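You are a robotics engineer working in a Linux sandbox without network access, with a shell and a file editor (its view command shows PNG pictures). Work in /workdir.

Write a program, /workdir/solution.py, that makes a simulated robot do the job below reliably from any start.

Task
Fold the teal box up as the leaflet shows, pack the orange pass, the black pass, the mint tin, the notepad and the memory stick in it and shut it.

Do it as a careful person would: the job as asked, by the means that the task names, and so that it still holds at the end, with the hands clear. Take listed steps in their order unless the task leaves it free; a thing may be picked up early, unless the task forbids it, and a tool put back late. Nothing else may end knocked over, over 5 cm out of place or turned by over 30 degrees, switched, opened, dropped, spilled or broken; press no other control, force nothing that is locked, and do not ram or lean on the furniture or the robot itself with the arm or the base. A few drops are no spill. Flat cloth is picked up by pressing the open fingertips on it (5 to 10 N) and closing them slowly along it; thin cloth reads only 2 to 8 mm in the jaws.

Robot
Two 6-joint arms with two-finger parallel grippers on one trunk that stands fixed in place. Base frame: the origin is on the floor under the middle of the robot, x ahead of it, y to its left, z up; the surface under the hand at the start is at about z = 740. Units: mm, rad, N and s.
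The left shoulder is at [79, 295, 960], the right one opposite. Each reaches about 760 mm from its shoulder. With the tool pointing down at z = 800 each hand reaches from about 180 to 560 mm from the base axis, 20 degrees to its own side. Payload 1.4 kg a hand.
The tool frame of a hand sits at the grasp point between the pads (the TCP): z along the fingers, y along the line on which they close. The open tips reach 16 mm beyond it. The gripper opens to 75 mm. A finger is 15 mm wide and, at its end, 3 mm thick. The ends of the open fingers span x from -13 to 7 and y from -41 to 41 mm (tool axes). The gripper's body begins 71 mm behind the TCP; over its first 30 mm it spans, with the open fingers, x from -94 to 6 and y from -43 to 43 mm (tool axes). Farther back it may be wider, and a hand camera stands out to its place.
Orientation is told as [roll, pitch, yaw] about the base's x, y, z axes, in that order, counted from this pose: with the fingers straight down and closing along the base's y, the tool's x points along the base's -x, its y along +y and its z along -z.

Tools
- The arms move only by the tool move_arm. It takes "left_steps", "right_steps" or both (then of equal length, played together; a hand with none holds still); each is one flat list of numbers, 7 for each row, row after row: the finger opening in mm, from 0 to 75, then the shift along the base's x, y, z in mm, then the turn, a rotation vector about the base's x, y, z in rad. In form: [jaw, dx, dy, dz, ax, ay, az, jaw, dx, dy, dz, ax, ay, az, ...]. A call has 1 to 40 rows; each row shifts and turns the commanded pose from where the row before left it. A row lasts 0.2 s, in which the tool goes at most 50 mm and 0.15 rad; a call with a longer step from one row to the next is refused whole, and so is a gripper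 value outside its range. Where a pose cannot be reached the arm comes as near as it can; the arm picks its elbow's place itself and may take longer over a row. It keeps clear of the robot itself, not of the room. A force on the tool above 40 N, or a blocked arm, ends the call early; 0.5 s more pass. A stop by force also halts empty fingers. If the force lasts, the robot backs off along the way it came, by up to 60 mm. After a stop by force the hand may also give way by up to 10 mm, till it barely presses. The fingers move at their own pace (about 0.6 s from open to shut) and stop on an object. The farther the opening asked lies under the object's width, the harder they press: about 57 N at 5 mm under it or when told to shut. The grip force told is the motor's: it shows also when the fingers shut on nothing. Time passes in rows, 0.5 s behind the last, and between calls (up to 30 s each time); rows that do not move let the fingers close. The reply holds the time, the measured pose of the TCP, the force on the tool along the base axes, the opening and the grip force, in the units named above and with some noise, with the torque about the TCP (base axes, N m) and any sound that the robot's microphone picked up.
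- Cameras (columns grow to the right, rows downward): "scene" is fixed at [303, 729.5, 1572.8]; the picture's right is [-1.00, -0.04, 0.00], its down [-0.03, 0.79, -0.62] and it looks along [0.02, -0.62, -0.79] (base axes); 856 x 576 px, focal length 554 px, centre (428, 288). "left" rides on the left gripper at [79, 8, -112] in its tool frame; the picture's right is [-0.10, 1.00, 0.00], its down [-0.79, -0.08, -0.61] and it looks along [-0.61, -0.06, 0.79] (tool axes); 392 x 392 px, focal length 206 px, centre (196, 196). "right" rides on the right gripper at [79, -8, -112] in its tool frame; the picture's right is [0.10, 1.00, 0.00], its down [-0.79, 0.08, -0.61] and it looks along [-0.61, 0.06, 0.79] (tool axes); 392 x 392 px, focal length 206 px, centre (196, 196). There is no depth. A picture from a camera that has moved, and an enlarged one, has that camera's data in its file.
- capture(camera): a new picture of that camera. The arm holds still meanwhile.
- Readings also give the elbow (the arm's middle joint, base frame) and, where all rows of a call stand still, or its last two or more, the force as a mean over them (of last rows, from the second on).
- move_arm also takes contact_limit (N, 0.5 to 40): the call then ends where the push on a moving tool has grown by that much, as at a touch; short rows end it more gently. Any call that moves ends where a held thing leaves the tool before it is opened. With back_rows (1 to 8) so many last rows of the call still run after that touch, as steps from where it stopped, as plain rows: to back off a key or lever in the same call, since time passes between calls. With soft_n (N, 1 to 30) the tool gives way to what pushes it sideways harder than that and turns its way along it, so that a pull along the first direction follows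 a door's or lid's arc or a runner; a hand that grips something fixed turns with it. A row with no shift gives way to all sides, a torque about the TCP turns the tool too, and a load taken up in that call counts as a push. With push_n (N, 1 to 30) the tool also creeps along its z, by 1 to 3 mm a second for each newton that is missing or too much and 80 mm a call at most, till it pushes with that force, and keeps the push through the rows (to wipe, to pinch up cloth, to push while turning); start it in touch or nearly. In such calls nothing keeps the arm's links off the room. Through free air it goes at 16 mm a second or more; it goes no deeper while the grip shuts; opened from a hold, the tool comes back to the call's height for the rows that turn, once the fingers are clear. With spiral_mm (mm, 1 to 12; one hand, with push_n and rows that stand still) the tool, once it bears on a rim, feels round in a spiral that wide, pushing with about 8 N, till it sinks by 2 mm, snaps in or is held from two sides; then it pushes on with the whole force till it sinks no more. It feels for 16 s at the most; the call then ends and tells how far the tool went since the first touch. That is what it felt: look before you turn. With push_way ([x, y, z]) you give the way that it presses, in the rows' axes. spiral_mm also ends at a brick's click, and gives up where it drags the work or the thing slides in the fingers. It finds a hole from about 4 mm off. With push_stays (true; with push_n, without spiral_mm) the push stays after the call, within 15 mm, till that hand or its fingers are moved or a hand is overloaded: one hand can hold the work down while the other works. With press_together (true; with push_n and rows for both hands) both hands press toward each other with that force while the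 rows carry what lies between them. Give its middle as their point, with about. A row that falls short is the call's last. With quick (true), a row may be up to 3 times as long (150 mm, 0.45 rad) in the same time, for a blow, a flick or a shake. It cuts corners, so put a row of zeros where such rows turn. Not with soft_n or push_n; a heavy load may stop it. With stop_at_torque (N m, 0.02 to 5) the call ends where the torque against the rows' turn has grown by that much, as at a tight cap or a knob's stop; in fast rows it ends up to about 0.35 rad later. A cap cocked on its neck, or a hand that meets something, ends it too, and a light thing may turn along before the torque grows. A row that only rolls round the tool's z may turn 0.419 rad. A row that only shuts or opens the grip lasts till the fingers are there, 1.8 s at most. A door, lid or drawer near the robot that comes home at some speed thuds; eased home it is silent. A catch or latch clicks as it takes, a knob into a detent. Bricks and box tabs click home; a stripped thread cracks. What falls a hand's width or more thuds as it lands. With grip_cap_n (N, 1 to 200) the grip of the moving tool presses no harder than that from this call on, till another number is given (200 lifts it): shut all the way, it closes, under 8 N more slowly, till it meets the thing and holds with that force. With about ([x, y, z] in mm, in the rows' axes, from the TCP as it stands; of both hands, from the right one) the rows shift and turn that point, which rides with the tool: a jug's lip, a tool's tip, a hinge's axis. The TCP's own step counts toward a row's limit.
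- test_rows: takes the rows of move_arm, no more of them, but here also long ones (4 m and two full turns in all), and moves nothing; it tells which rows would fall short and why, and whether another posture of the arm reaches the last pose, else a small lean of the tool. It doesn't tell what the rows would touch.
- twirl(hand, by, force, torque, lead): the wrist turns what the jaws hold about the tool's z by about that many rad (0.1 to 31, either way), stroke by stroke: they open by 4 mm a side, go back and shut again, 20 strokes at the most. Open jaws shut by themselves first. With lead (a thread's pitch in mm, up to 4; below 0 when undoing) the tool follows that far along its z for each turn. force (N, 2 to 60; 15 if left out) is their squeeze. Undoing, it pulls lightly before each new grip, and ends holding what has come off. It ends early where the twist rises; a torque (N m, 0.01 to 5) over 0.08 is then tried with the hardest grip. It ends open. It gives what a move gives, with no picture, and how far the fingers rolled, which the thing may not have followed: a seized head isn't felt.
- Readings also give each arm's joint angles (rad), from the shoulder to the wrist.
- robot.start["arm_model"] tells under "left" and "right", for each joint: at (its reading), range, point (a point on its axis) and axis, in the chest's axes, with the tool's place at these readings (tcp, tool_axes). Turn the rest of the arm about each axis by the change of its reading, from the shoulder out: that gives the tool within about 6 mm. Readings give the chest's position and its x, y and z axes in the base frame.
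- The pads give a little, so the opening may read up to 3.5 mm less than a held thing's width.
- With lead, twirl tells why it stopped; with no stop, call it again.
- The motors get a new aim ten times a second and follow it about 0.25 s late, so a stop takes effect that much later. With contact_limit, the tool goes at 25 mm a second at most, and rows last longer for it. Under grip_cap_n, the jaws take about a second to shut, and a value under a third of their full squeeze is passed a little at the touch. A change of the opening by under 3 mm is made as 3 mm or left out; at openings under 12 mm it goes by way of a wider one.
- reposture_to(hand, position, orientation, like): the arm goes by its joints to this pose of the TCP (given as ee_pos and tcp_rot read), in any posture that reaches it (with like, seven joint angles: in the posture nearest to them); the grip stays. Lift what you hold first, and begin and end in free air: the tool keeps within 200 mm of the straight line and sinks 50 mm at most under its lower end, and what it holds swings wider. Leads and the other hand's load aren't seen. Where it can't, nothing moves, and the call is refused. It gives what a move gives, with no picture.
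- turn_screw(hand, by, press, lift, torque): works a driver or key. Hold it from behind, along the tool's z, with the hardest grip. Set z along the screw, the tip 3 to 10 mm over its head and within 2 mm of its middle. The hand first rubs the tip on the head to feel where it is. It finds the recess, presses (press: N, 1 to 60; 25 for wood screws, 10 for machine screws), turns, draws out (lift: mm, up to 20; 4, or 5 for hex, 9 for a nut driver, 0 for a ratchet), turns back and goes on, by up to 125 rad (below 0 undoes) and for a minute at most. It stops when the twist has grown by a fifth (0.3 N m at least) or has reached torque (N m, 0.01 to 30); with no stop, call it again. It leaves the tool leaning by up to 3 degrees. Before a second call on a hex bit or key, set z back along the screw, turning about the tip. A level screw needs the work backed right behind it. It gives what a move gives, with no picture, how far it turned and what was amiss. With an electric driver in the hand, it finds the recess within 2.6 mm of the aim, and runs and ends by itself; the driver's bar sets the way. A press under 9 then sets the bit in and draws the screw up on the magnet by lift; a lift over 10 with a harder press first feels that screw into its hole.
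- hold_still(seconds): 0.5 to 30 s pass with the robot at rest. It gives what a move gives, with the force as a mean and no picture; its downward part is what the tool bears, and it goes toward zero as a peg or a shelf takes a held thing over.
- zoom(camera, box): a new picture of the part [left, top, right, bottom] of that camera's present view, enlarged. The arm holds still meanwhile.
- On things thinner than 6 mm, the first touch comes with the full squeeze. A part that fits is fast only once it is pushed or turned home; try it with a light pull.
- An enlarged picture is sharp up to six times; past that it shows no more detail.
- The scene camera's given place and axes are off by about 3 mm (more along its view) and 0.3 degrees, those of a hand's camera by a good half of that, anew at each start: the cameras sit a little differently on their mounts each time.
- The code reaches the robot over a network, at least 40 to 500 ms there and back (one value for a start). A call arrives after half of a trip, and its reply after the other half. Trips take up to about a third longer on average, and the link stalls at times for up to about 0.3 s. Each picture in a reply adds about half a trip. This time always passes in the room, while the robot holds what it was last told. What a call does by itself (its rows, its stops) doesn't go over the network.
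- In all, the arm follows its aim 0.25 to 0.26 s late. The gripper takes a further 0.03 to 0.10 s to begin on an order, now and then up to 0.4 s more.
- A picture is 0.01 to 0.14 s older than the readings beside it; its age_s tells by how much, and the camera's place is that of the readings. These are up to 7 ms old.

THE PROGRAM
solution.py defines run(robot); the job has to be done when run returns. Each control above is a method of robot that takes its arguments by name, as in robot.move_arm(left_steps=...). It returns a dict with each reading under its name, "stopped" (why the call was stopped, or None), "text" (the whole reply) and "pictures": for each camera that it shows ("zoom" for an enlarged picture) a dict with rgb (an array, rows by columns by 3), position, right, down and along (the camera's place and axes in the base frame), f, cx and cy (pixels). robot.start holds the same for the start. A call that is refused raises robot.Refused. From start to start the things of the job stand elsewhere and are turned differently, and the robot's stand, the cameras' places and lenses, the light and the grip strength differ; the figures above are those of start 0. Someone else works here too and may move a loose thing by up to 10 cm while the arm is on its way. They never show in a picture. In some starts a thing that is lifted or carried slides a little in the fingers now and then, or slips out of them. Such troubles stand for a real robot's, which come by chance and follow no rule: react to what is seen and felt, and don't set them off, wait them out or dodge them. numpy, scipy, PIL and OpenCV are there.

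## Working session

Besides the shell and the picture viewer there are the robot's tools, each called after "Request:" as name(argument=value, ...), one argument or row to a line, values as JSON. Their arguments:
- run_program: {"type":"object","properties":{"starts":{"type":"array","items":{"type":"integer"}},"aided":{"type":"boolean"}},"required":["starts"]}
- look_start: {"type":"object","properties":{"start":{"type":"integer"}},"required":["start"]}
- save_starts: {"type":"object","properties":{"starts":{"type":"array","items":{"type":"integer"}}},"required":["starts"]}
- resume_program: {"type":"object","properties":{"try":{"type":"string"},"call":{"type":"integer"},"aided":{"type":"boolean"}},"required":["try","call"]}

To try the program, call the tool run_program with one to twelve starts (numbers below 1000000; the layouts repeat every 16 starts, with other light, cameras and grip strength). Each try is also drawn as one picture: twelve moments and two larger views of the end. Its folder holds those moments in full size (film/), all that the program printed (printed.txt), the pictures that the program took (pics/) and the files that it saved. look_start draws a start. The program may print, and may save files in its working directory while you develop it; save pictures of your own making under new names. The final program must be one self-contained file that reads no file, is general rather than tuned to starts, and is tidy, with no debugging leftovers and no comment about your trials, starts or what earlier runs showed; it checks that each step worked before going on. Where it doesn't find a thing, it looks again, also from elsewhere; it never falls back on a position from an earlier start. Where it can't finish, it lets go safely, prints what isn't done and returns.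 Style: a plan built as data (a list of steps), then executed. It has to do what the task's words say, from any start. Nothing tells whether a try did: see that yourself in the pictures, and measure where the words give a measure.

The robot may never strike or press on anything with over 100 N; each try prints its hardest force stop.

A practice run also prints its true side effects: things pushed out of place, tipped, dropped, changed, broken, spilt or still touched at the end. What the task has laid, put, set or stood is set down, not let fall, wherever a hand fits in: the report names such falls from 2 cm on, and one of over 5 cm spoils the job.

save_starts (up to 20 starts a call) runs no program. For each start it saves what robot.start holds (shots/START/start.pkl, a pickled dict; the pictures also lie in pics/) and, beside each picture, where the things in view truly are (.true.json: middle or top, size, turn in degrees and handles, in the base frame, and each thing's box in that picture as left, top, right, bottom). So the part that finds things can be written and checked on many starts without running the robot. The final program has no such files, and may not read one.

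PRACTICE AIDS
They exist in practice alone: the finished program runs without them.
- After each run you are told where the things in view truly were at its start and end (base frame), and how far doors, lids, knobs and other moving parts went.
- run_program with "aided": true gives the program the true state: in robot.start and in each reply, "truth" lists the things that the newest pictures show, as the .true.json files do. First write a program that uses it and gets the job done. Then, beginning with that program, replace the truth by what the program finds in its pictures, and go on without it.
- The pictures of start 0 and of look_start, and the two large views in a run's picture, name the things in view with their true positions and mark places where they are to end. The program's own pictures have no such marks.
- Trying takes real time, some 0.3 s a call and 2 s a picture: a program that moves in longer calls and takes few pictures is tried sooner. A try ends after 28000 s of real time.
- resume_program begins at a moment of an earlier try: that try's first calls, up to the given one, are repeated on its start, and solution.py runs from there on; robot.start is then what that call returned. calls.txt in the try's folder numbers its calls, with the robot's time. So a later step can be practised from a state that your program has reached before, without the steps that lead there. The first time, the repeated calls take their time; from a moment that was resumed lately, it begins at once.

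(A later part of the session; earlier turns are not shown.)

```bash
cd /workdir/dev && cat moves.py ways.py
```

```text
# ---------------------------------------------------------------- choosing and making moves

PARK = {"left": pose((260, 470, 990), tool(0)), "right": pose((260, -470, 990), tool(0))}
OTHER = dict(zip(HANDS, HANDS[::-1]))
# back, aside and up
DETOURS = [(0, 0, 0), (0, 0, 50), (40, 0, 100), (0, 90, 40), (40, 90, 110), (60, 0, 170), (50, 180, 90), (80, 120, 190)]


class Trouble(Exception):
    """A step can't go on as planned."""


class Stroke:
    """One way for a hand to do something, as named lists of points. How tells it from the others of its kind."""

    def __init__(self, jaw, touched, dislike, how, **parts):
        self.jaw, self.touched, self.dislike, self.how, self.parts = jaw, touched, dislike, how, parts
        self.points = sum(parts.values(), [])

    def placed(self, hand, move):
        """The stroke as one hand makes it, moved from where it was planned."""
        stroke = copy.copy(self)
        vars(stroke).update({part: [point.placed(move) for point in points] for part, points in self.parts.items()}, hand=hand, move=move)
        return stroke


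class Ways:
    """The strokes of one kind for which the box leaves room."""

    def __init__(self, strokes, hands=HANDS):
        points = [point for stroke in strokes for point in stroke.points]
        poses, pushes = np.array([point.pose for point in points]), np.array([point.push for point in points])
        jaws = np.array([point.jaw or stroke.jaw for stroke in strokes for point in stroke.points])
        room, kinds = np.zeros(len(points)), {}
        for k, kind in enumerate((point.box, tuple(stroke.touched)) for stroke in strokes for point in stroke.points):
            kinds.setdefault(kind, []).append(k)
        for kind, numbers in kinds.items():
            for some in np.array_split(numbers, len(numbers) // 100 + 1):
                room[some] = box_room(hand_balls(poses[some], jaws[some]), *kind)
        room = room.reshape(len(strokes), -1).min(1)
        dislikes = np.array([stroke.dislike for stroke in strokes]) - 0.6 * np.minimum(room, 1)
        self.hands, self.touched = hands, list(strokes[0].touched)
        self.strokes = list(itertools.compress(strokes, room > 0))
        self.poses, self.pushes, self.jaws = (a.reshape(len(strokes), -1, *a.shape[1:])[room > 0] for a in (poses, pushes, jaws))
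        self.dislikes = (dislikes - dislikes.min())[room > 0]


class Hands:
    """Picks among ways to do a thing the one with the most room, and takes the hands there."""

    def __init__(self, body, room):
        self.body, self.room, self.arm = body, room, body.arm

    def hope(self, ways, move):
        """About what the best score may be at the most."""
        some = slice(None, None, len(ways.strokes) // 150 + 1)
        poses = move @ ways.poses[some, 1::max(ways.poses.shape[1] // 5, 1)]
        room = np.minimum(off_stand(hand_balls(poses, 0)).min((1, 2)) / 25, 1)
        reach = np.max([posture(self.arm[hand], poses)[1].min(1) / 0.3 for hand in ways.hands], 0)
        return (np.minimum(room, reach) - ways.dislikes[some]).max(initial=-1)

    def rate(self, hand, ways, move, ignored):
        """The strokes that leave a hand room, the best first: their numbers, that room, their true and their ordered balls."""
        arm, poses = self.arm[hand], move @ ways.poses
        k = np.flatnonzero(posture(arm, poses)[1].min(1) > 0)
        poses, pushes = poses[k], ways.pushes[k] @ move[:3, :3].T
        centres, inside = balls(arm, poses, ways.jaws[k])
        told, told_inside = ordered(arm, poses, pushes, ways.jaws[k])
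        borne = np.where(pushes[..., 2] < -7, poses[..., 0, :3] @ TIP + poses[..., 0, 3] - self.room.edge, np.inf)
        room = np.min([self.room.score(centres, inside, ways.touched + ignored), told_inside / 0.1,
                       off_stand(told).min(-1) / 12, borne / 15], (0, 2), initial=1)
        order = [i for i in np.argsort(ways.dislikes[k] - room, kind="stable") if room[i] > 0]
        return k[order], room[order], centres[order], told[order]

    def best(self, works, holds, move, ignored=()):
        """The score of the best stroke, or pair of strokes for the two hands, and the strokes."""
        best = (-1.0, [])
        for hand in works.hands:
            rated = list(zip(*self.rate(hand, works, move, list(ignored))))[:24]
            if holds and rated:
                numbers, rooms, others, others_told = self.rate(OTHER[hand], holds, move, list(ignored))
            for k, room, centres, told in rated:
                if room - works.dislikes[k] <= best[0]:
                    break
                if not holds:
                    best = (room - works.dislikes[k], [(works.strokes[k], hand)])
                    continue
                if not len(numbers):
                    break
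                dislikes = works.dislikes[k] + holds.dislikes[numbers]
                hopes = np.min([rooms, apart(told[1::2], others_told[:, -1], OUTERMOST).min(0) / 20 - 1], 0, initial=room) - dislikes
                for j in np.argsort(-hopes, kind="stable")[:12]:
                    if hopes[j] <= best[0]:
                        break
                    between_them = min(apart(centres, others[j, -1]).min() / 40, apart(told, others_told[j, -1]).min() / 20 - 1,
                                       apart(told[0], others_told[j, 0]).min() / 15 - 1)
                    score = min(hopes[j], between_them - dislikes[j])
                    if between_them > 0 and score > best[0]:
                        best = (score, [(works.strokes[k], hand), (holds.strokes[numbers[j]], OTHER[hand])])
        return best[0], [stroke.placed(hand, move) for stroke, hand in best[1]]

    def route(self, hand, start, goal, jaw, other, load=None, ignored=()):
        """The score of the best way from one pose to another, past the other hand's balls, and the way. A load is points of the tool."""
        arm, room = self.arm[hand], self.room
        ends = posture(arm, np.array([start, goal]))[0]
        count = int(max(np.abs(ends[1] - ends[0]).max() / 0.12, np.linalg.norm(gap(start, goal)[:3]) / 30)) + 1
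        t = np.linspace(0, 1, count + 1)
        line = pose(arm.errors[6:9]) @ arm.chain.forward(ends[0] + t[:, None] * (ends[1] - ends[0]))[0]
        line[0], line[-1] = start, goal
        best = (-np.inf, None)
        for k, (back, aside, up) in enumerate(DETOURS):
            path = line.copy()
            path[:, :3, 3] += np.minimum(1.3 * np.sin(np.pi * t), 1)[:, None] * vec(-back, aside * arm.side, up)
            centres, inside = balls(arm, path, jaw)
            scores = [room.score(centres, inside, ignored), box_room(centres, room.box), apart(centres, other)[:, 0] / 25 - 0.8]
            if load is not None:
                scores.append([room.box.distances(put(step, load)).min() / 15 - 0.6 for step in path])
            scores = np.min(scores, 0, initial=1)
            best = max(best, (scores.min() - 0.03 * k, list(path[1:])), key=score_of)
            if scores.min() > min(scores[0], scores[-1]) - 0.1:
                break
        return best

    def arrive(self, goals, jaws=None):
        """Takes the hands to these poses, one after the other, by way of their resting places where that is safer."""
        jaws = {hand: arm.jaw for hand, arm in self.arm.items()} | (jaws or {})
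        direct = [(hand, goal) for hand, goal in goals.items()
                  if distance(self.arm[hand].goal, goal) > 2 or jaws[hand] != self.arm[hand].jaw]
        plans = [direct, direct[::-1]] + [[(hand, PARK[hand])] + order for order in (direct, direct[::-1]) for hand, _ in direct]
        best = (-np.inf, None)
        for plan in plans:
            where, legs = {hand: arm.goal for hand, arm in self.arm.items()}, []
            for hand, goal in plan:
                other = OTHER[hand]
                blocking = balls(self.arm[other], where[other], max(jaws[other], self.arm[other].jaw))[0]
                legs.append((*self.route(hand, where[hand], goal, max(jaws[hand], self.arm[hand].jaw), blocking), hand))
                where[hand] = goal
            best = max(best, (min((leg[0] for leg in legs), default=1) - 0.05 * len(legs), legs), key=score_of)
            if best[0] > 0.5:
                break
        if best[0] < 0.2: say("route", round(best[0], 2))  # DEV
        for _, path, hand in best[1]:
            self.relax(hand, [Point(step, pace=48, jaw=jaws[hand]) for step in path], grip_cap_n=200)

    def together(self, paths, **options):
        stopped = self.body.move(paths, **options)
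        if stopped:
            raise Trouble(f"an arm was stopped ({stopped})")

    def follow(self, hand, points, **options):
        self.together({hand: points}, **options)

    def relax(self, hand, points, **options):
        self.arm[hand].trim = np.zeros(6)
        self.follow(hand, points, **options)

    def lag(self, hand):
        arm = self.arm[hand]
        return put(arm.goal, TIP) - put(arm.now(), TIP)

    def trace(self, hand, point, within=np.inf):
        """Goes to a point, and makes up for what the fingertips fell short along its way."""
        for _ in range(5):
            self.follow(hand, [point])
            short = self.lag(hand) @ point.way
            if np.isfinite(within) and short < within:
                break
            self.arm[hand].trim[:3] += point.way * np.clip(0.8 * short, -5, 8)
            if short < within:
                break
        return short

    def retreat(self):
        """Takes the pushes off, lets go and lifts both hands clear."""
        for hand, arm in sorted(self.arm.items(), key=lambda item: -item[1].push[2]):
            arm.trim, arm.contact = np.zeros(6), TIP
            still = Point(arm.goal, jaw=min(arm.width + 12, 75) if arm.width > 1 else arm.jaw)
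            self.body.move({hand: [still] * 4})
            self.body.move({hand: [still.hover(110)]})
        for hand in HANDS:
            self.body.anchor(hand)


# ---------------------------------------------------------------- ways to work on the box

FRONT = ("front wall", "wall top", "inner wall")
PALM = vec(-98, 0, -62)


def leaning(crease, yaw, out, along):
    """The tool turned by yaw in a level crease's axes, its fingers swung outward and along the crease (degrees)."""
    return crease[:3, :3] @ rot((0, -np.radians(out), 0)) @ rot((np.radians(along), 0, 0)) @ tool(yaw)


def standing(point, r):
    """The pose in which the closed fingers stand on a point."""
    return at(point + UP * (16 * r[2, 2] - (FINGER_EDGES @ r[2]).min()), r)


def tiptoe(point, r):
    """The pose in which the lowest edge of the closed fingers stands on a point."""
    heights = FINGER_EDGES @ r[2]
    return at(point, r, np.average(FINGER_EDGES, 0, np.exp(2 * (heights.min() - heights))))


def presses(panel, spots, boxes, force, drag=0.0):
    """Ways to press the closed fingers on spots of a flat panel while the box goes through some states."""
    strokes = []
    for yaw, lean in grid(range(0, 360, 45), [(0, 0)] + grid((18, 34), range(0, 360, 45))):
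        upright = standing(CARD * UP, tool(yaw, *lean))
        for spot in spots:
            poses = [box.frame @ pose((*spot, 0)) @ upright for box in boxes]
            ways = [FREE] + [unit(b[:3, 3] - a[:3, 3]) for a, b in zip(poses, poses[1:])]
            points = [Point(p, drag * way - force * UP, 8, box) for p, way, box in zip(poses, ways, boxes)]
            strokes.append(Stroke(0, [panel], lean[0] / 400, (*spot, yaw, *lean), come=[points[0].hover()], press=points))
    return Ways(strokes)


def floor_holds(before, after, force=14, spots=grid((-72, -25, 25, 72), (-55, 0, 55))):
    return presses("floor", spots, [before, after], force)


def wall_holds(box, name):
    """Ways to hold a side between the jaws."""
    strokes = []
    for how in grid((-90, 90), (-32, -16, 0, 16, 32), (-70, -50, 50, 70)):
        yaw, tilt, along = how
        grip = Point(at(put(box.poses[name], (26, along, 0)), leaning(box.creases[name], yaw, box.angles[name] - 90, tilt)), -6 * UP, 10, box)
        strokes.append(Stroke(26, [name], abs(tilt) / 400, how, come=[grip.hover(80)], press=[grip]))
    return Ways(strokes)


class Straddle:
    """Open fingers over a short panel: one stands on its parent, back from the crease, the other moves the panel."""

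    def __init__(self, box, name, yaw, lean, along):
        self.box, self.name, self.yaw, self.lean, self.along = box, name, yaw, lean, along
        self.names = FRONT[1:] if name == "wall top" else (name,)
        self.length = sum(LENGTH[name] for name in self.names)
        self.angle = max(sum(box.angles[name] for name in self.names), 0)
        self.span = self.length * np.cos(np.radians(self.angle))

    def point(self, back, swing, width, angle=None, press=22.0, thrust=0.0, squeeze=0.0, rock=0.0):
        crease = self.box.creases[self.name]
        r = leaning(crease, self.yaw, swing, self.lean + rock)
        heel = vec(-np.clip(20 * r[2, 0] * np.cos(np.radians(swing)), -6, 6), -np.sign(r[:, 1] @ crease[:3, 0]) * (width / 2 + 3), 16)
        state = self.box if angle is None else self.box.folded(dict.fromkeys(self.names, angle / len(self.names)))
        return Point(at(put(crease, (-back - 3, self.along, CARD / 2)), r, heel), -press * UP - thrust * crease[:3, 0], 8,
                     state, FREE, width - squeeze)

    def land(self, back, width):
        return self.point(back, -3.5, width).landing()

    def pry(self, back, width):
        """Lifts the panel by the grip of one pad on its edge."""
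        return [self.point(back, swing, width, self.angle + swing + 6, thrust=3, squeeze=7) for swing in np.linspace(-3, 29, 7)]

    def rocking(self, back, width):
        """Lets the gripped edge walk up the pad."""
        return [self.point(back, -2, width, thrust=2, squeeze=10, rock=rock) for rock in (4, 8, 8, 0, -8, -8, 0, 8, 8, 0, -8, -8, 0, 0)]

    def over(self, back, angle):
        """The point at which the moving finger has pushed the panel past upright to an angle."""
        a = np.radians(angle)
        arc = np.degrees(np.arctan2(0.65 * back * np.sin(a) - CARD * np.cos(a), back + 0.65 * back * np.cos(a)))
        swing = min(angle - 90, 30, arc if angle > 130 else 90)
        width = (CARD / 2 * (1 + np.cos(a)) + back * np.sin(a)) / np.sin(a - np.radians(swing))
        return self.point(back, swing, width, angle, squeeze=2)

    def release(self, back, swing, width, jaw):
        opening = [self.point(back, swing, w, press=16) for w in np.linspace(width, jaw, int(max(jaw - width, 0)) // 9 + 2)[1:]]
        return opening + opening[-1:] + opening[-1].lifting()


def pushing(box, name, peak, r, spot, count=8):
    """The points at which the closed fingers push a panel round, at a spot of it."""
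    points = []
    for angle in np.r_[np.linspace(box.angles[name], peak - 8, count), peak]:
        state = box.folded({name: angle})
        way = state.poses[name][:3, 2]
        force = moment(box, name, angle) / spot[0] + ("side" in name) * np.interp(angle, (135, 150), (0, 11))
        points.append(Point(touching(state, name, r, put(state.poses[name], (*spot, 0)), -way), force * way, 6, state, way))
    return points


def lid_point(box, r, along, back, lid, down):
    """The point at which the closed fingers hold the lid in a state, their tips some way under its end."""
    state = box.folded({"back wall": back, "lid": lid})
    plate = state.poses["lid"]
    normal = plate[:3, 2]
    if back + lid < 90:
        tip, way = put(plate, (LENGTH["lid"], along, 0)) - down * UP, state.frame[:3, 1]
    else:
        tip, way = put(plate, (LENGTH["lid"] - down, along, 0)), -normal
    return Point(touching(state, "lid", r, tip, way), normal, 10, state, normal)


def grips(name):
    """Ways to take a thing: the tool's pose in the thing's axes, the width between the jaws, and a dislike."""
    holds = [(0, 0, 10, 21, 0), (90, -24, 2.5, 58, 0.2)] if "pass" in name else [(0, 0, 4, SIZES[name][1], 0), (90, 0, 4, SIZES[name][0], 0.2)]
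    options = []
    for (yaw, y, height, width, dislike), flip, lean, tilt in grid(holds, (0, 180), (0, 12, 24, 36, 48, -12, -24, -36, -48), (0, -12, 12)):
        if width < 65 and (tilt == 0 or abs(lean) > 30):
            r = rot((0, 0, np.radians(yaw + flip))) @ rot((np.radians(tilt), 0, 0)) @ tool(0, lean)
            options.append((standing(vec(0, y, height + abs(r[2, 1]) * width / 3), r), width, dislike + abs(lean) / 150 + abs(tilt) / 50))
    return options


def carries(box, name, start, goals, hands=HANDS):
    """Ways to carry a thing from its frame to one of some others, each of them with a dislike."""
    strokes = []
    for (grip, width, dislike), (goal, worse) in grid(grips(name), goals):
        take, lay = (Point(frame @ grip, -2 * UP, 5, box) for frame in (start, goal))
        over = [point.hover(92 if frame[2, 3] > TABLE else 58) for point, frame in ((take, start), (lay, goal))]
        strokes.append(Stroke(width + 7, [name, "floor"], dislike + worse, (width, goal), come=over[:1], take=[take], over=over[1:], lay=[lay]))
    return Ways(strokes, hands)
```

```bash
cd /workdir/dev && cat work.py
```

```text
# ---------------------------------------------------------------- getting the box and the hands ready

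class Job:
    """The robot at its table."""

    def __init__(self, robot):
        self.body, self.room = Body(robot), Room(Box(HOME))
        self.hands = Hands(self.body, self.room)
        self.eyes = Eyes(self.hands)
        self.content = 0.0
        self.ahead = []

    def settle(self, step):
        """The best strokes for a step. Where the arms lack room for it or for those ahead, the box is slid first."""
        for slides_left in range(4, -1, -1):
            box, tasks = Box(HOME, self.room.box.angles), []
            for coming in [step] + self.ahead:
                tasks.append(coming.ways(box, self.room))
                box = box.folded(coming.result)
            here = [self.hands.best(*task, self.room.box.frame @ inv(HOME)) for task in tasks]
            score = min(map(score_of, here))
            flat = self.room.box.angles["back wall"] < 6
            frame = self.better_place(tasks, score) if score < self.content and slides_left and flat else None
            say(" settle", np.round([h[0] for h in here], 2).tolist(), *[f"{s.hand[0]}{s.how}" for s in here[0][1]], "" if frame is None else xyyaw(frame))
            if frame is None:
                break
            self.slide(frame)
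            self.content = 0.4
        if not here[0][1]:
            raise Trouble("the arms have no room")
        self.content, self.ahead = min(here[0][0] - 0.15, 0.3), []
        return here[0][1]

    def path_to(self, frame):
        """The box's states on its way to a frame."""
        box, middle = self.room.box, pose((0, 110, 0))
        return [box] + [Box(step @ inv(middle), box.angles) for step in between(box.frame @ middle, frame @ middle, 40, 0.2, 2)]

    def better_place(self, tasks, score):
        """The frame at which the box best suits some tasks, if getting it there is worth it."""
        room, hands, options = self.room, self.hands, []
        outline = put(inv(room.box.frame), placed_marks(room.box)[0][::3])
        square = np.pi * np.round(yaw_of(room.box.frame) / np.pi)
        things = {name: frame for name, frame in room.things.items() if frame[2, 3] == TABLE}
        gaps = lambda frame: {name: off_block(put(frame, outline), thing, SIZES[name]).min() for name, thing in things.items()}
        for x, y, yaw in grid(range(335, 520, 20), range(-180, 181, 30), np.radians((-20, -10, 0, 10, 20))):
            frame = flat_pose(x, y, square + yaw)
            if min(x, put(frame, (0, 100, 0))[0]) > room.edge + 25 and distance(room.box.frame, frame, 0) < 220:
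                near = gaps(frame)
                cost = 0.06 + distance(room.box.frame, frame, 250) / 1000 + 0.2 * sum(gap_ < 14 for gap_ in near.values())
                if near.get("leaflet", 99) > 20:
                    options.append((1 - cost, cost, frame))
        for ways in filter(None, sum(tasks, ())):
            options = [(min(hope, hands.hope(ways, frame @ inv(HOME)) - cost), cost, frame) for hope, cost, frame in options]
            options = [option for option in options if option[0] > max(score, -0.4)]
        best = (score, None)
        for hope, cost, frame in sorted(options, key=score_of, reverse=True)[:16]:
            cleared = room.in_the_way(self.path_to(frame)) if hope > best[0] + 0.05 else []
            for task in tasks:
                if hope > best[0] + 0.05:
                    hope = min(hope, hands.best(*task, frame @ inv(HOME), cleared)[0] - cost)
            if hope > best[0] + 0.05:
                best = (hope, frame)
        return best[1]

    def slide(self, frame):
        """Slides the box to a frame, with one hand pressed on its floor and the other on its lid."""
        hands = self.hands
        for name in self.room.in_the_way(self.path_to(frame)[1:]):
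            self.eyes.inspect(name)
            self.carry(name, self.free_spots(name, self.path_to(frame)))
        boxes = self.path_to(frame)
        score, pair = hands.best(presses("lid", grid((-60, 0, 60), (200, 275)), boxes, 9, 4),
                                 presses("floor", grid((-55, 0, 55), (-45, 10)), boxes, 9, 4), np.eye(4))
        say(" slide", round(score, 2), *[f"{s.hand[0]}{s.how}" for s in pair])
        if not pair:
            raise Trouble("the hands can't slide the box")
        hands.arrive({s.hand: s.come[0].pose for s in pair}, dict.fromkeys(HANDS, 0))
        hands.together({s.hand: s.press[0].landing() for s in pair})
        for k in range(1, len(boxes)):
            rows = max(distance(s.press[k - 1].pose, s.press[k].pose, 0) for s in pair) // 8 + 1
            hands.together({s.hand: [s.press[k]._replace(pose=p, pace=12) for p in between(s.press[k - 1].pose, s.press[k].pose, 99, 9, rows)] for s in pair})
        hands.together({s.hand: s.press[-1].lifting() + [s.press[-1].hover(85)] for s in pair})
        self.room.box = boxes[-1]
        self.eyes.see()

    def approach(self, step):
        """Takes the hands over the start of a step's strokes, and gives the strokes as aimed by a look from there."""
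        strokes = self.settle(step)
        for _ in range(3):
            planned, goals = self.room.box, PARK | {s.hand: s.come[0].pose for s in strokes}
            far = lambda: max(distance(self.hands.arm[s.hand].goal, goals[s.hand]) for s in strokes) > 60
            unseen = far()
            self.hands.arrive(goals, {s.hand: s.jaw for s in strokes})
            if unseen:
                self.eyes.see()
            if np.abs(self.room.box.corners() - planned.corners()).max() > 14:
                strokes = self.settle(step)
            elif not far():
                break
        self.hands.arrive(PARK | {s.hand: s.come[0].pose for s in strokes}, {s.hand: s.jaw for s in strokes})
        return [s.placed(s.hand, self.eyes.move_for(s.hand)) for s in strokes]

    def take_hold(self, step):
        """Has one hand hold the box and takes the other to its work."""
        work, hold = self.approach(step)
        point = hold.press[0]
        if hold.jaw:
            shut = point._replace(jaw=1)
            self.hands.follow(hold.hand, hold.come + [point.clear(FREE, 10)] * 2 + [shut.clear(FREE)] * 6 + [shut], grip_cap_n=20)
        else:
            self.hands.follow(hold.hand, hold.come + point.landing())
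        self.hands.follow(work.hand, work.come)
        return work, hold

    def let_go(self, work, hold):
        self.hands.relax(work.hand, work.leave)
        point = hold.press[0]
        self.hands.relax(hold.hand, ([point.clear(FREE)._replace(jaw=hold.jaw)] * 4 if hold.jaw else point.lifting()) + hold.come)

    def free_spots(self, name, boxes):
        """The best frames on the table for a thing, in easy reach and clear of the box in some states, each with a dislike."""
        room, now, spots = self.room, self.room.things[name], []
        arm = self.hands.arm[nearer(now[:3, 3])]
        for x, y in grid(np.arange(max(room.edge + 45, 270), 560, 30), np.arange(200, max(abs(now[1, 3]) + 40, 440), 30)):
            frame = flat_pose(x, y * arm.side, yaw_of(now) + np.radians(bearing(arm, (x, y * arm.side)) - bearing(arm, now[:, 3])))
            points = footprint(name, frame)
            others = min(off_block(points, thing, SIZES[other]).min() for other, thing in room.things.items() if other != name)
            from_box = min(box.distances(points).min() for box in boxes)
            if min(others, from_box) > 28:
                spots.append((frame, max(90 - from_box, 0) / 150 + max(50 - others, 0) / 150 + abs(x - 400) / 700))
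        return sorted(spots, key=lambda spot: spot[1])[:8]

    def packed(self):
        return [name for name, frame in self.room.things.items() if frame[2, 3] > TABLE]

    def carry(self, name, goals):
        """Carries a thing to one of some frames. Tells whether a hand had room for that."""
        hands, room, eyes = self.hands, self.room, self.eyes
        planned = room.things[name]
        score, strokes = hands.best(carries(room.box, name, planned, goals), None, np.eye(4), self.packed()) if goals else (0, [])
        if not strokes:
            return False
        work = strokes[0]
        hand, arm, (width, goal) = work.hand, hands.arm[work.hand], work.how
        say(" carry", name, round(score, 2), hand, width, "lean", np.degrees(np.arccos(-work.take[0].pose[2, 2])).round(), xyyaw(goal).round())
        hands.arrive(PARK | {hand: work.come[0].pose}, {hand: 75})
        if not eyes.spot(name, eyes.take(hand)):
            raise Trouble(f"the {name} isn't where it was")
        seen = min((room.things[name] @ pose(r=rot(half * UP)) for half in (0, np.pi)), key=lambda frame: distance(frame, planned))
        if distance(seen, planned, 50) > 15:
            raise Trouble(f"the {name} has moved")
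        take, up = (point.placed(seen @ inv(planned)) for point in work.take + work.come)
        wide = min(width + (10 if name in self.packed() else 24), 75)
        hands.follow(hand, [point._replace(jaw=wide) for point in (up, up, take.clear(22 * UP), take.clear(FREE, 4), take.clear(FREE))])
        hands.follow(hand, [take.clear(FREE)._replace(jaw=0)] * 7, grip_cap_n=10)
        say("  grip", arm.width, hands.lag(hand).round())
        if abs(arm.width - width) > 7:
            raise Trouble(f"the {name} isn't gripped as meant")
        start = up.pose if name in self.packed() else take.hover(36).pose
        other = hands.arm[OTHER[hand]]
        path = hands.route(hand, start, work.over[0].pose, width, balls(other, other.goal, 75)[0], put(inv(take.pose), footprint(name, seen)), [name])[1]
        hands.follow(hand, [Point(start, pace=8)] + [Point(step, pace=25) for step in path] + work.over)
        if arm.width < width - 9:
            raise Trouble(f"the {name} slipped out")
        lay = work.lay[0]
        hands.follow(hand, [lay.clear(12 * UP, 10)])
        arm.trim[:2] += np.clip(hands.lag(hand)[:2], -4, 4)
        hands.follow(hand, [lay._replace(pace=3), lay])
        room.things[name] = goal
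        hands.follow(hand, [lay._replace(jaw=arm.width + 8)] * 4)
        hands.follow(hand, [lay.clear(20 * UP, 6), work.over[0], work.over[0]._replace(jaw=75), work.over[0]])
        if not eyes.spot(name, eyes.take(hand)):
            eyes.inspect(name)
        return True


# ---------------------------------------------------------------- the steps

@dataclass
class Step:
    """Something to do to a part of the box, or to a thing. Ahead counts the later steps that the box's place should suit too."""
    name: str
    peak: float = 0
    enough: float = 0
    ahead: int = 0
    tries = 4

    @property
    def names(self):
        return FRONT[1:] if self.name == "wall top" else (self.name,)

    @property
    def result(self):
        return dict.fromkeys(self.names, (rest_after(self.peak) + 4) / len(self.names))

    @property
    def ranges(self):
        return {self.names: (0, 105)}

    def lack(self, room):
        """By how much the step falls short of being done."""
        return self.enough - sum(room.box.angles[name] for name in self.names)

    def check(self, job, expected):
        job.room.box = job.room.box.folded(expected)
        job.eyes.see(self.ranges)


class Fold(Step):
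    """One hand lifts a short panel by its edge, stroke by stroke, and then bends it over."""
    tries = 10

    def ways(self, box, room):
        strokes, flat = [], box.folded(dict.fromkeys(self.names, 0))
        straight = [y for x, y in PANELS[self.names[-1]][3] if x == LENGTH[self.names[-1]]]
        for how in grid((-90, 90), (-20, -12, 0, 12, 20), (-15, 0, 15) if self.name == "wall top" else (-40, -20, 0, 20, 40)):
            fingers = Straddle(flat, self.name, *how)
            jaw, back = min(fingers.length + 22, 75), min(9, 63 - fingers.length)
            land = fingers.land(back, jaw)[-1]
            bend = [fingers.pry(back, jaw - 13)[-1], fingers.over(12, 120)] + [fingers.over(44, 125), fingers.over(44, self.peak)] * (self.peak > 120)
            if min(straight) + 10 < fingers.along < max(straight) - 10:
                strokes.append(Stroke(jaw, [PANELS[self.name][0], *self.names], abs(fingers.lean) / 40 + abs(fingers.along) / 1000, how,
                                      come=[land.hover(80)], bend=[land] + bend))
        return Ways(strokes), None

    def do(self, job):
        (work,) = job.approach(self)
        fingers = Straddle(Box(work.move @ HOME, job.room.box.angles), self.name, *work.how)
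        rest = (self.lift if fingers.angle < 52 else self.bend)(job.hands, job.hands.arm[work.hand], fingers)
        job.hands.follow(work.hand, [Point(job.hands.arm[work.hand].goal).hover(70)] + work.come)
        self.check(job, dict.fromkeys(self.names, max(rest, fingers.angle) / len(self.names)))

    @staticmethod
    def lift(hands, arm, fingers):
        back = min(63 - fingers.span, 9 if fingers.angle < 5 else 14)
        jaw, steep = min(back + fingers.span + 13, 75), back + 0.78 * fingers.length
        grip = fingers.point(back, -3.5, fingers.span + back, thrust=3, squeeze=8)
        hands.follow(arm.hand, fingers.land(back, jaw) + [grip] * 4, grip_cap_n=15)
        widths = [round(fingers.span + back), arm.width]  # DEV
        for _ in range(4 if fingers.angle > 5 else 0):
            if arm.width > steep:
                hands.follow(arm.hand, fingers.rocking(back, arm.width))
                widths.append(arm.width)  # DEV
        upright = arm.width <= steep
        if upright:
            hands.follow(arm.hand, [fingers.point(back, -2, width, thrust=2, squeeze=5) for width in np.arange(arm.width, back + 3, -4)])
            widths.append(arm.width)  # DEV
        hands.follow(arm.hand, fingers.pry(back, arm.width))
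        say("  lift", *widths, arm.width, "G", hands.body.reply[arm.hand + "_grip_force"])
        hands.follow(arm.hand, fingers.release(back, 29, arm.width, jaw))
        return rest_after(112 if upright else fingers.angle + 35)

    def bend(self, hands, arm, fingers):
        back = min(46, 66 - fingers.span)
        closing = [fingers.point(back, 0, width, squeeze=1) for width in np.arange(70, back + 2, -5)]
        over = [fingers.over(back, angle) for angle in np.arange(self.peak, 89, -6)]
        hands.follow(arm.hand, fingers.land(back, 75) + closing + over[::-1] + over[:1] * 2, grip_cap_n=18)
        hands.body.wait(9)
        say("  bend", arm.width, tangle(self.name), "G", hands.body.reply[arm.hand + "_grip_force"])
        hands.follow(arm.hand, over[1::2] + fingers.release(back, 0, back + 2, 75))
        self.peak = min(self.peak + 3, 172)
        return rest_after(self.peak)


class Push(Step):
    """One hand pushes an ear or a raised side far over and keeps it there a while; the other holds the box."""

    @property
    def ears(self):
        return [name for name, panel in PANELS.items() if panel[0] == self.name]

    @property
    def result(self):
        return super().result | (dict.fromkeys(self.ears, -30) or {PANELS[self.name][0]: 86})
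< truncated lines 278-297 >
...t.clear(FREE, 10) for point in pushing(after.folded({name: after.angles[name] - 10}), name, self.peak, r, spot, 3)[2::-1]]
            first, last = (point.clear(-14 * unit(point.way * (1, 1, 0))) for point in (push[0], back[-1]))
            strokes.append(Stroke(0, [name], dislike, how, come=[first.hover(85), first], push=push, leave=back + [last, last.hover(85)]))
        return Ways(strokes), holds

    def do(self, job):
        work, hold = job.take_hold(self)
        job.hands.follow(work.hand, work.push[:-2])
        job.hands.trace(work.hand, work.push[-2])
        short = job.hands.trace(work.hand, work.push[-1], 1)
        job.body.wait(11)
        say("  push", self.peak, tangle(self.name), "short", round(short, 1), "trim", job.hands.arm[work.hand].trim[:3].round())
        job.let_go(work, hold)
        self.check(job, self.result)
        if self.lack(job.room) < 15:
            self.peak = min(self.peak + 4 + self.lack(job.room), 168)


class RaiseFront(Step):
    """A fingertip leans on the bend of the front wall's top and carries the wall upright by it."""
    ranges = {"front wall": (0, 90), FRONT[1:]: (10, 120)}

    def ways(self, box, room):
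        crease, strokes = box.creases[self.name], []
        start = max(box.angles[self.name], 0)
        for how in grid((-90, 90), (-18, 0, 18), (-25, 0, 25)):
            yaw, tilt, along = how
            r, lift = leaning(crease, yaw, -30, tilt), []
            for angle in np.r_[start, np.arange(start, 62, 10)]:
                state = box.folded({self.name: angle})
                plate = state.poses[self.name]
                spot = put(state.poses["inner wall"], (0, along, 0)) + 4 * plate[:3, 0] - 2.5 * UP
                spot[2] = max(spot[2], TABLE + 0.5)
                force = plate[:3, :3] @ (-9, 0, min(angle / 3, 4)) if lift else -9 * plate[:3, 0] - 2 * UP
                lift.append(Point(standing(spot, r), force, 7, state, plate[:3, 2]))
            push = pushing(box.folded({self.name: 70}), self.name, self.peak, r, (44, along), 3)
            first, last = lift[0].clear(22 * crease[:3, 0]), push[0].clear(40 * crease[:3, 0])._replace(box=sprung(box, push[-1].box))
            strokes.append(Stroke(0, FRONT, abs(tilt) / 100, how, come=[first.hover()] + first.landing()[:2],
                                  push=lift + push, leave=[push[0].clear(FREE), last, last.clear(30 * crease[:3, 0] + 70 * UP)]))
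        return Ways(strokes), floor_holds(box, push[-1].box)

    def do(self, job):
        work, hold = job.take_hold(self)
        job.hands.follow(work.hand, work.push[:-1])
        short = job.hands.trace(work.hand, work.push[-1], 2)
        job.body.wait(8)
        say("  front", tangle(self.name), "short", round(short, 1))
        job.let_go(work, hold)
        self.check(job, self.result)


class RollIn(Step):
    """One finger rolls the inner wall over the ears while the other backs the front wall; the palm presses the tabs home."""
    result = dict.fromkeys(("front wall", "left side", "right side", "left front ear", "right front ear"), 90) | {"wall top": 81, "inner wall": 99}
    ranges = {"front wall": (20, 95), FRONT[1:]: (30, 182)}

    def ways(self, box, room):
        crease, strokes = box.creases[self.name], []
        outward, done = crease[:3, 0], box.folded(self.result)
        front, least = box.angles[self.name], box.angles["wall top"] + box.angles["inner wall"]
        # the front wall's angle, the bend of its top, the spot on the inner wall, the tool's lean, the other finger's gap
        steps = [(front, least, 22, 25, 70), ((front + 80) / 2, (least + 80) / 2, 22, 25, 70), (80, 80, 22, 25, 70), (80, 100, 22, 25, 45),
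                 (87, 100, 22, 22, 4), (89, 118, 28, 15, 2), (90, 135, 33, 8, 2), (90, 148, 40, 2, 1), (90, 153, 46, 0, 0)]
        for yaw in (-90, 90):
            side, roll = np.sign(leaning(crease, yaw, 0, 0)[:, 0] @ crease[:3, 1]), []
            for angle, bend, spot, lean, slack in steps:
                bend = max(bend, least)
                state = box.folded({self.name: angle, "wall top": bend / 2, "inner wall": bend / 2})
                r, normal = leaning(crease, yaw, -lean, 0), state.poses["inner wall"][:3, 2]
                tip = put(state.poses["inner wall"], (spot, side * 45, -CARD / 2))
                width = np.clip(((crease[:3, 3] - tip) @ outward + CARD / 2 + slack) / np.cos(np.radians(lean)), 9, 75)
                heel = vec(-np.clip(20 * r[2, 0], -6, 6), -np.sign(r[:, 1] @ outward) * (width / 2 + 3 * np.clip((110 - bend) / 40, 0, 1)), 16)
                roll.append(Point(at(tip, r, heel), 5 * (bend > 80) * (normal if slack > 10 else normal * UP), 5, state, normal, width))
            astride = [Point(at(put(crease, (-3.4, side * 45, height)), leaning(crease, yaw, 0, side * tilt)), FREE, pace, done, FREE, jaw)
                       for tilt, height, pace, jaw in ((0, 10, 3, 6.5), (0, 14, 6, 13), (10, 18, 6, 13), (21, 23, 6, 13), (21, 18, 6, 9.6), (21, 24, 6, 24))]
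            first = roll[0].clear(14 * outward)
            strokes.append(Stroke(75, (*FRONT, "left front ear", "right front ear", "palm"), 0, (yaw,), come=[first.hover(125), first], roll=roll,
                                  pinch=astride[:1], tilt=astride[1:4], seat=astride[4:5], leave=astride[5:] * 3 + [astride[5].hover(95)]))
        return Ways(strokes), floor_holds(box, done)

    def do(self, job):
        work, hold = job.take_hold(self)
        hands, hand, arm = job.hands, work.hand, job.hands.arm[work.hand]
        hands.follow(hand, work.roll, grip_cap_n=20)
        say("  roll", arm.width, *map(tangle, FRONT), hands.lag(hand).round())
        job.body.heard = ""
        hands.follow(hand, work.pinch * 6, grip_cap_n=36)
        say("  pinch", arm.width, *map(tangle, FRONT), hands.lag(hand).round())
        if arm.width < 14:
            hands.follow(hand, [work.pinch[0]._replace(jaw=13)] * 3)
            hands.follow(hand, work.tilt)
            hands.follow(hand, [work.tilt[-1]._replace(jaw=9.6)] * 4)
            arm.contact = PALM
            for force in (18, 24, 28):
                if job.body.heard.count("click") < 2:
                    hands.follow(hand, work.seat[:force == 18] + [work.seat[0]._replace(push=-force * UP)] * 2)
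                    say("  seat", force, arm.width, *map(tangle, FRONT), job.body.heard)
            hands.follow(hand, work.seat)
            arm.contact = TIP
        else:
            work.leave = [work.roll[-1].clear(FREE)._replace(jaw=75)] * 4 + work.come[:1]
        job.let_go(work, hold)
        self.check(job, self.result if "click" in job.body.heard else {self.name: 55, "wall top": 50, "inner wall": 50})


class RaiseBack(Step):
    """One hand takes the lid by a wing and draws it up, and the back wall with it, so that its crease gives."""
    result = {"back wall": 14, "lid": -3}
    ranges = {"back wall": (0, 45)}

    def ways(self, box, room):
        crease, strokes = box.creases[self.name], []
        for wing, last in grid(("left lid wing", "right lid wing"), (0, 12, 24)):
            def point(back, pull, jaw):
                state = box.folded({self.name: back})
                r = leaning(crease, 180, np.interp(back, (0, 80), (-15, last)), 0)
                spot = put(state.poses[wing], (30, 8 if "left" in wing else -8, 0))
                return Point(at(spot, r, (0, 0, 6)), state.poses["lid"][:3, :3] @ (pull, 0, pull), 8, state, FREE, jaw)
            first, end = point(box.angles[self.name], 0, 28), point(22, 0, 28)
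            lift = [point(back, pull, 1) for back, pull in ((15, 2), (30, 2), (45, 2), (self.peak, 2), (40, 0), (22, 0))]
            strokes.append(Stroke(28, [wing], (24 - last) / 150, (wing, last), come=[first.clear(-60 * first.pose[:3, 2]), first],
                                  lift=lift, leave=[end] * 4 + [end.clear(-70 * end.pose[:3, 2])]))
        return Ways(strokes), floor_holds(box, lift[3].box, 20, grid((-60, 0, 60), (-35, 0)))

    def do(self, job):
        work, hold = job.take_hold(self)
        job.hands.follow(work.hand, [work.come[-1]._replace(jaw=1)] * 5, grip_cap_n=20)
        job.hands.follow(work.hand, work.lift)
        job.let_go(work, hold)
        self.check(job, self.result)


@dataclass
class Pack:
    """A hand lays a thing on the box's floor, at a place and a yaw of the box's axes."""
    name: str
    place: tuple
    yaw: float
    ahead, tries, result = 0, 7, {}

    def goals(self, frame):
        return [(frame @ pose((*self.place, CARD), rot(np.radians(self.yaw + half) * UP)), 0) for half in (0, 180)]

    def ways(self, box, room):
        goals = self.goals(box.frame)
        return carries(box, self.name, goals[0][0], goals[:1], [nearer(room.things[self.name][:3, 3])]), None

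    def lack(self, room):
        u, v, _ = put(inv(room.box.frame), footprint(self.name, room.things[self.name])).T
        return max(np.abs(u).max() - 99, -77 - v.min(), v.max() - 92)

    def do(self, job):
        job.eyes.inspect(self.name)
        if not job.carry(self.name, self.goals(job.room.box.frame)):
            job.carry(self.name, job.free_spots(self.name, [job.room.box.folded({"back wall": 0, "lid": 0})]))

    def check(self, job, expected):
        job.eyes.see()
        job.eyes.inspect(self.name)


class Shut(Step):
    """One hand pushes the back wall up and the lid over; the other holds the front wall, then tucks the flap in behind it."""
    result = dict.fromkeys(("back wall", "lid", "lid flap", "left lid wing", "right lid wing", "left back ear", "right back ear"), 91)
    ranges = {("back wall", "lid"): (0, 184), "back wall": (0, 92), "lid": (-10, 94)}
    names = ("back wall", "lid")

    def ways(self, box, room):
        crease, front, strokes, holds = box.creases["back wall"], box.creases["front wall"], [], []
        # the back wall's angle, the lid's, and how far from the lid's end the fingertips are
        steps = [(30, 0, 26), (50, 7, 32), (70, 10, 38), (88, 12, 42), (90, 28, 42), (90, 43, 44)]
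        now = box.angles["back wall"], box.angles["lid"]
        steps = [(*now, np.interp(sum(now), (10, 100), (22, 42)))] + [s for s in steps if s[0] + s[1] > sum(now) + 10] + [(90, 58, 48)]
        for how in grid((-90, 90), (32, 40), (-18, 0, 18), (-40, 0, 40)):
            yaw, lean, tilt, along = how
            r = leaning(crease, yaw, -lean, tilt)
            swing = [lid_point(box, r, along, *step) for step in steps]
            shut = [lid_point(box, r, along, 90, lid, 48)._replace(pace=4) for lid in (71, 76, 80, 86, 91)]
            first = swing[0].clear(20 * crease[:3, 0])
            strokes.append(Stroke(0, ["lid", "lid flap"], abs(tilt) / 100 + (lean - 32) / 100 + abs(along) / 500, how,
                                  come=[first.clear(30 * crease[:3, 0]).hover(115), first], swing=swing, shut=shut))
        for how in grid((-90, 90), (-18, 0, 18), (-45, 0, 45)):
            yaw, tilt, along = how
            r = leaning(front, yaw, -47, tilt)
            press = Point(tiptoe(put(front, (-3.6, along, 55.5)), r), -15 * UP, 8, box)
            tuck = [Point(at(put(front, (out, along, height)), r), -force * front[:3, 0], pace, box) for out, height, force, pace in
                    ((13, 70, 0, 10), (13, 82, 0, 10), (-14.5, 81.5, 2, 4), (-12.5, 68.5, 2, 3.5), (-11.5, 61.5, 2, 3), (8, 66.5, 0, 4), (58, 98, 0, 15))]
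            holds.append(Stroke(0, (*FRONT, "left front ear", "right front ear"), abs(tilt) / 100 + abs(along) / 500, how,
                                come=[press.hover(100)], tuck=tuck, press=[press]))
        return Ways(strokes), Ways(holds)

    def do(self, job):
        work, hold = job.take_hold(self)
        hands = job.hands
        hands.follow(work.hand, work.swing)
        say("  swing", lstate(), hands.lag(work.hand).round())
        hands.follow(hold.hand, [hold.press[0].clear(3 * UP)] + hold.tuck[:2])
        hands.follow(work.hand, work.shut[:1])
        say("  71", lstate(), hands.lag(work.hand).round())
        hands.follow(hold.hand, hold.tuck[2:3])
        for lid, flap in zip(work.shut[1:3], hold.tuck[3:5]):
            hands.together({work.hand: [lid._replace(pace=3)], hold.hand: [flap]})
            say("  tuck", lstate(), hands.lag(work.hand).round(), hands.lag(hold.hand).round())
        hands.follow(hold.hand, hold.tuck[5:])
        hands.follow(work.hand, work.shut[3:4])
        say("  86", lstate(), hands.lag(work.hand).round())
        if hands.lag(work.hand)[2] < -14:
            hands.follow(work.hand, [point.clear(15 * UP) for point in work.swing[:-5:-1]] + [work.come[0].hover(260)])
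            self.check(job, {"back wall": 50, "lid": 35})
        else:
            hands.follow(work.hand, [work.shut[-1]] + [work.shut[-1]._replace(push=-10 * UP)] * 2)
            job.body.wait(8)
            hands.follow(work.hand, work.shut[-1].lifting() + [work.shut[-1].hover(120)])
            self.check(job, self.result)


PLAN = [
    Fold("right side", peak=112, enough=50, ahead=1),
    Push("right side", peak=155, enough=86),
    Fold("left side", peak=112, enough=50, ahead=1),
    Push("left side", peak=155, enough=86),
    Push("left front ear", peak=142, enough=74, ahead=1),
    Push("left back ear", peak=158, enough=87),
    Push("right front ear", peak=142, enough=74, ahead=1),
    Push("right back ear", peak=158, enough=87),
    Fold("wall top", peak=112, enough=48, ahead=2),
    RaiseFront("front wall", peak=91, enough=40),
    RollIn("front wall", enough=83),
    Fold("right lid wing", peak=164, enough=84),
    Fold("left lid wing", peak=164, enough=84),
    Fold("lid flap", peak=164, enough=84),
    RaiseBack("back wall", peak=58, enough=8, ahead=6),
    Pack("orange pass", place=(-59, -23), yaw=0),
    Pack("black pass", place=(59, -23), yaw=0),
    Pack("mint tin", place=(-38, 55), yaw=0),
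    Pack("notepad", place=(38, 55), yaw=0),
    Pack("memory stick", place=(0, -12), yaw=90),
    Shut("lid", enough=174),
]


def run(robot):
    job, plan = Job(robot), copy.deepcopy(PLAN)
    try:
        job.eyes.survey()
        execute(job, plan)
    except (Trouble, robot.Refused) as trouble:
        print(f"Not done: {', '.join(f'{type(step).__name__} {step.name}' for step in plan)}; {trouble}.")
        job.hands.retreat()


def execute(job, plan):
    """Takes the steps off the plan as they get done."""
    while plan:
        step = plan[0]
        if stage(job, plan): return  # DEV
        job.content, job.ahead = 0.55, plan[1:1 + step.ahead]
        for _ in range(step.tries):
            if step.lack(job.room) <= 0:
                break
            try:
                step.do(job)
            except Trouble as trouble:
                say("TROUBLE", trouble)
                job.hands.retreat()
                step.check(job, {})
        if step.lack(job.room) > 6:
            raise Trouble(f"the {step.name} doesn't stay as it should")
        plan.pop(0)
    job.hands.arrive(PARK)
```

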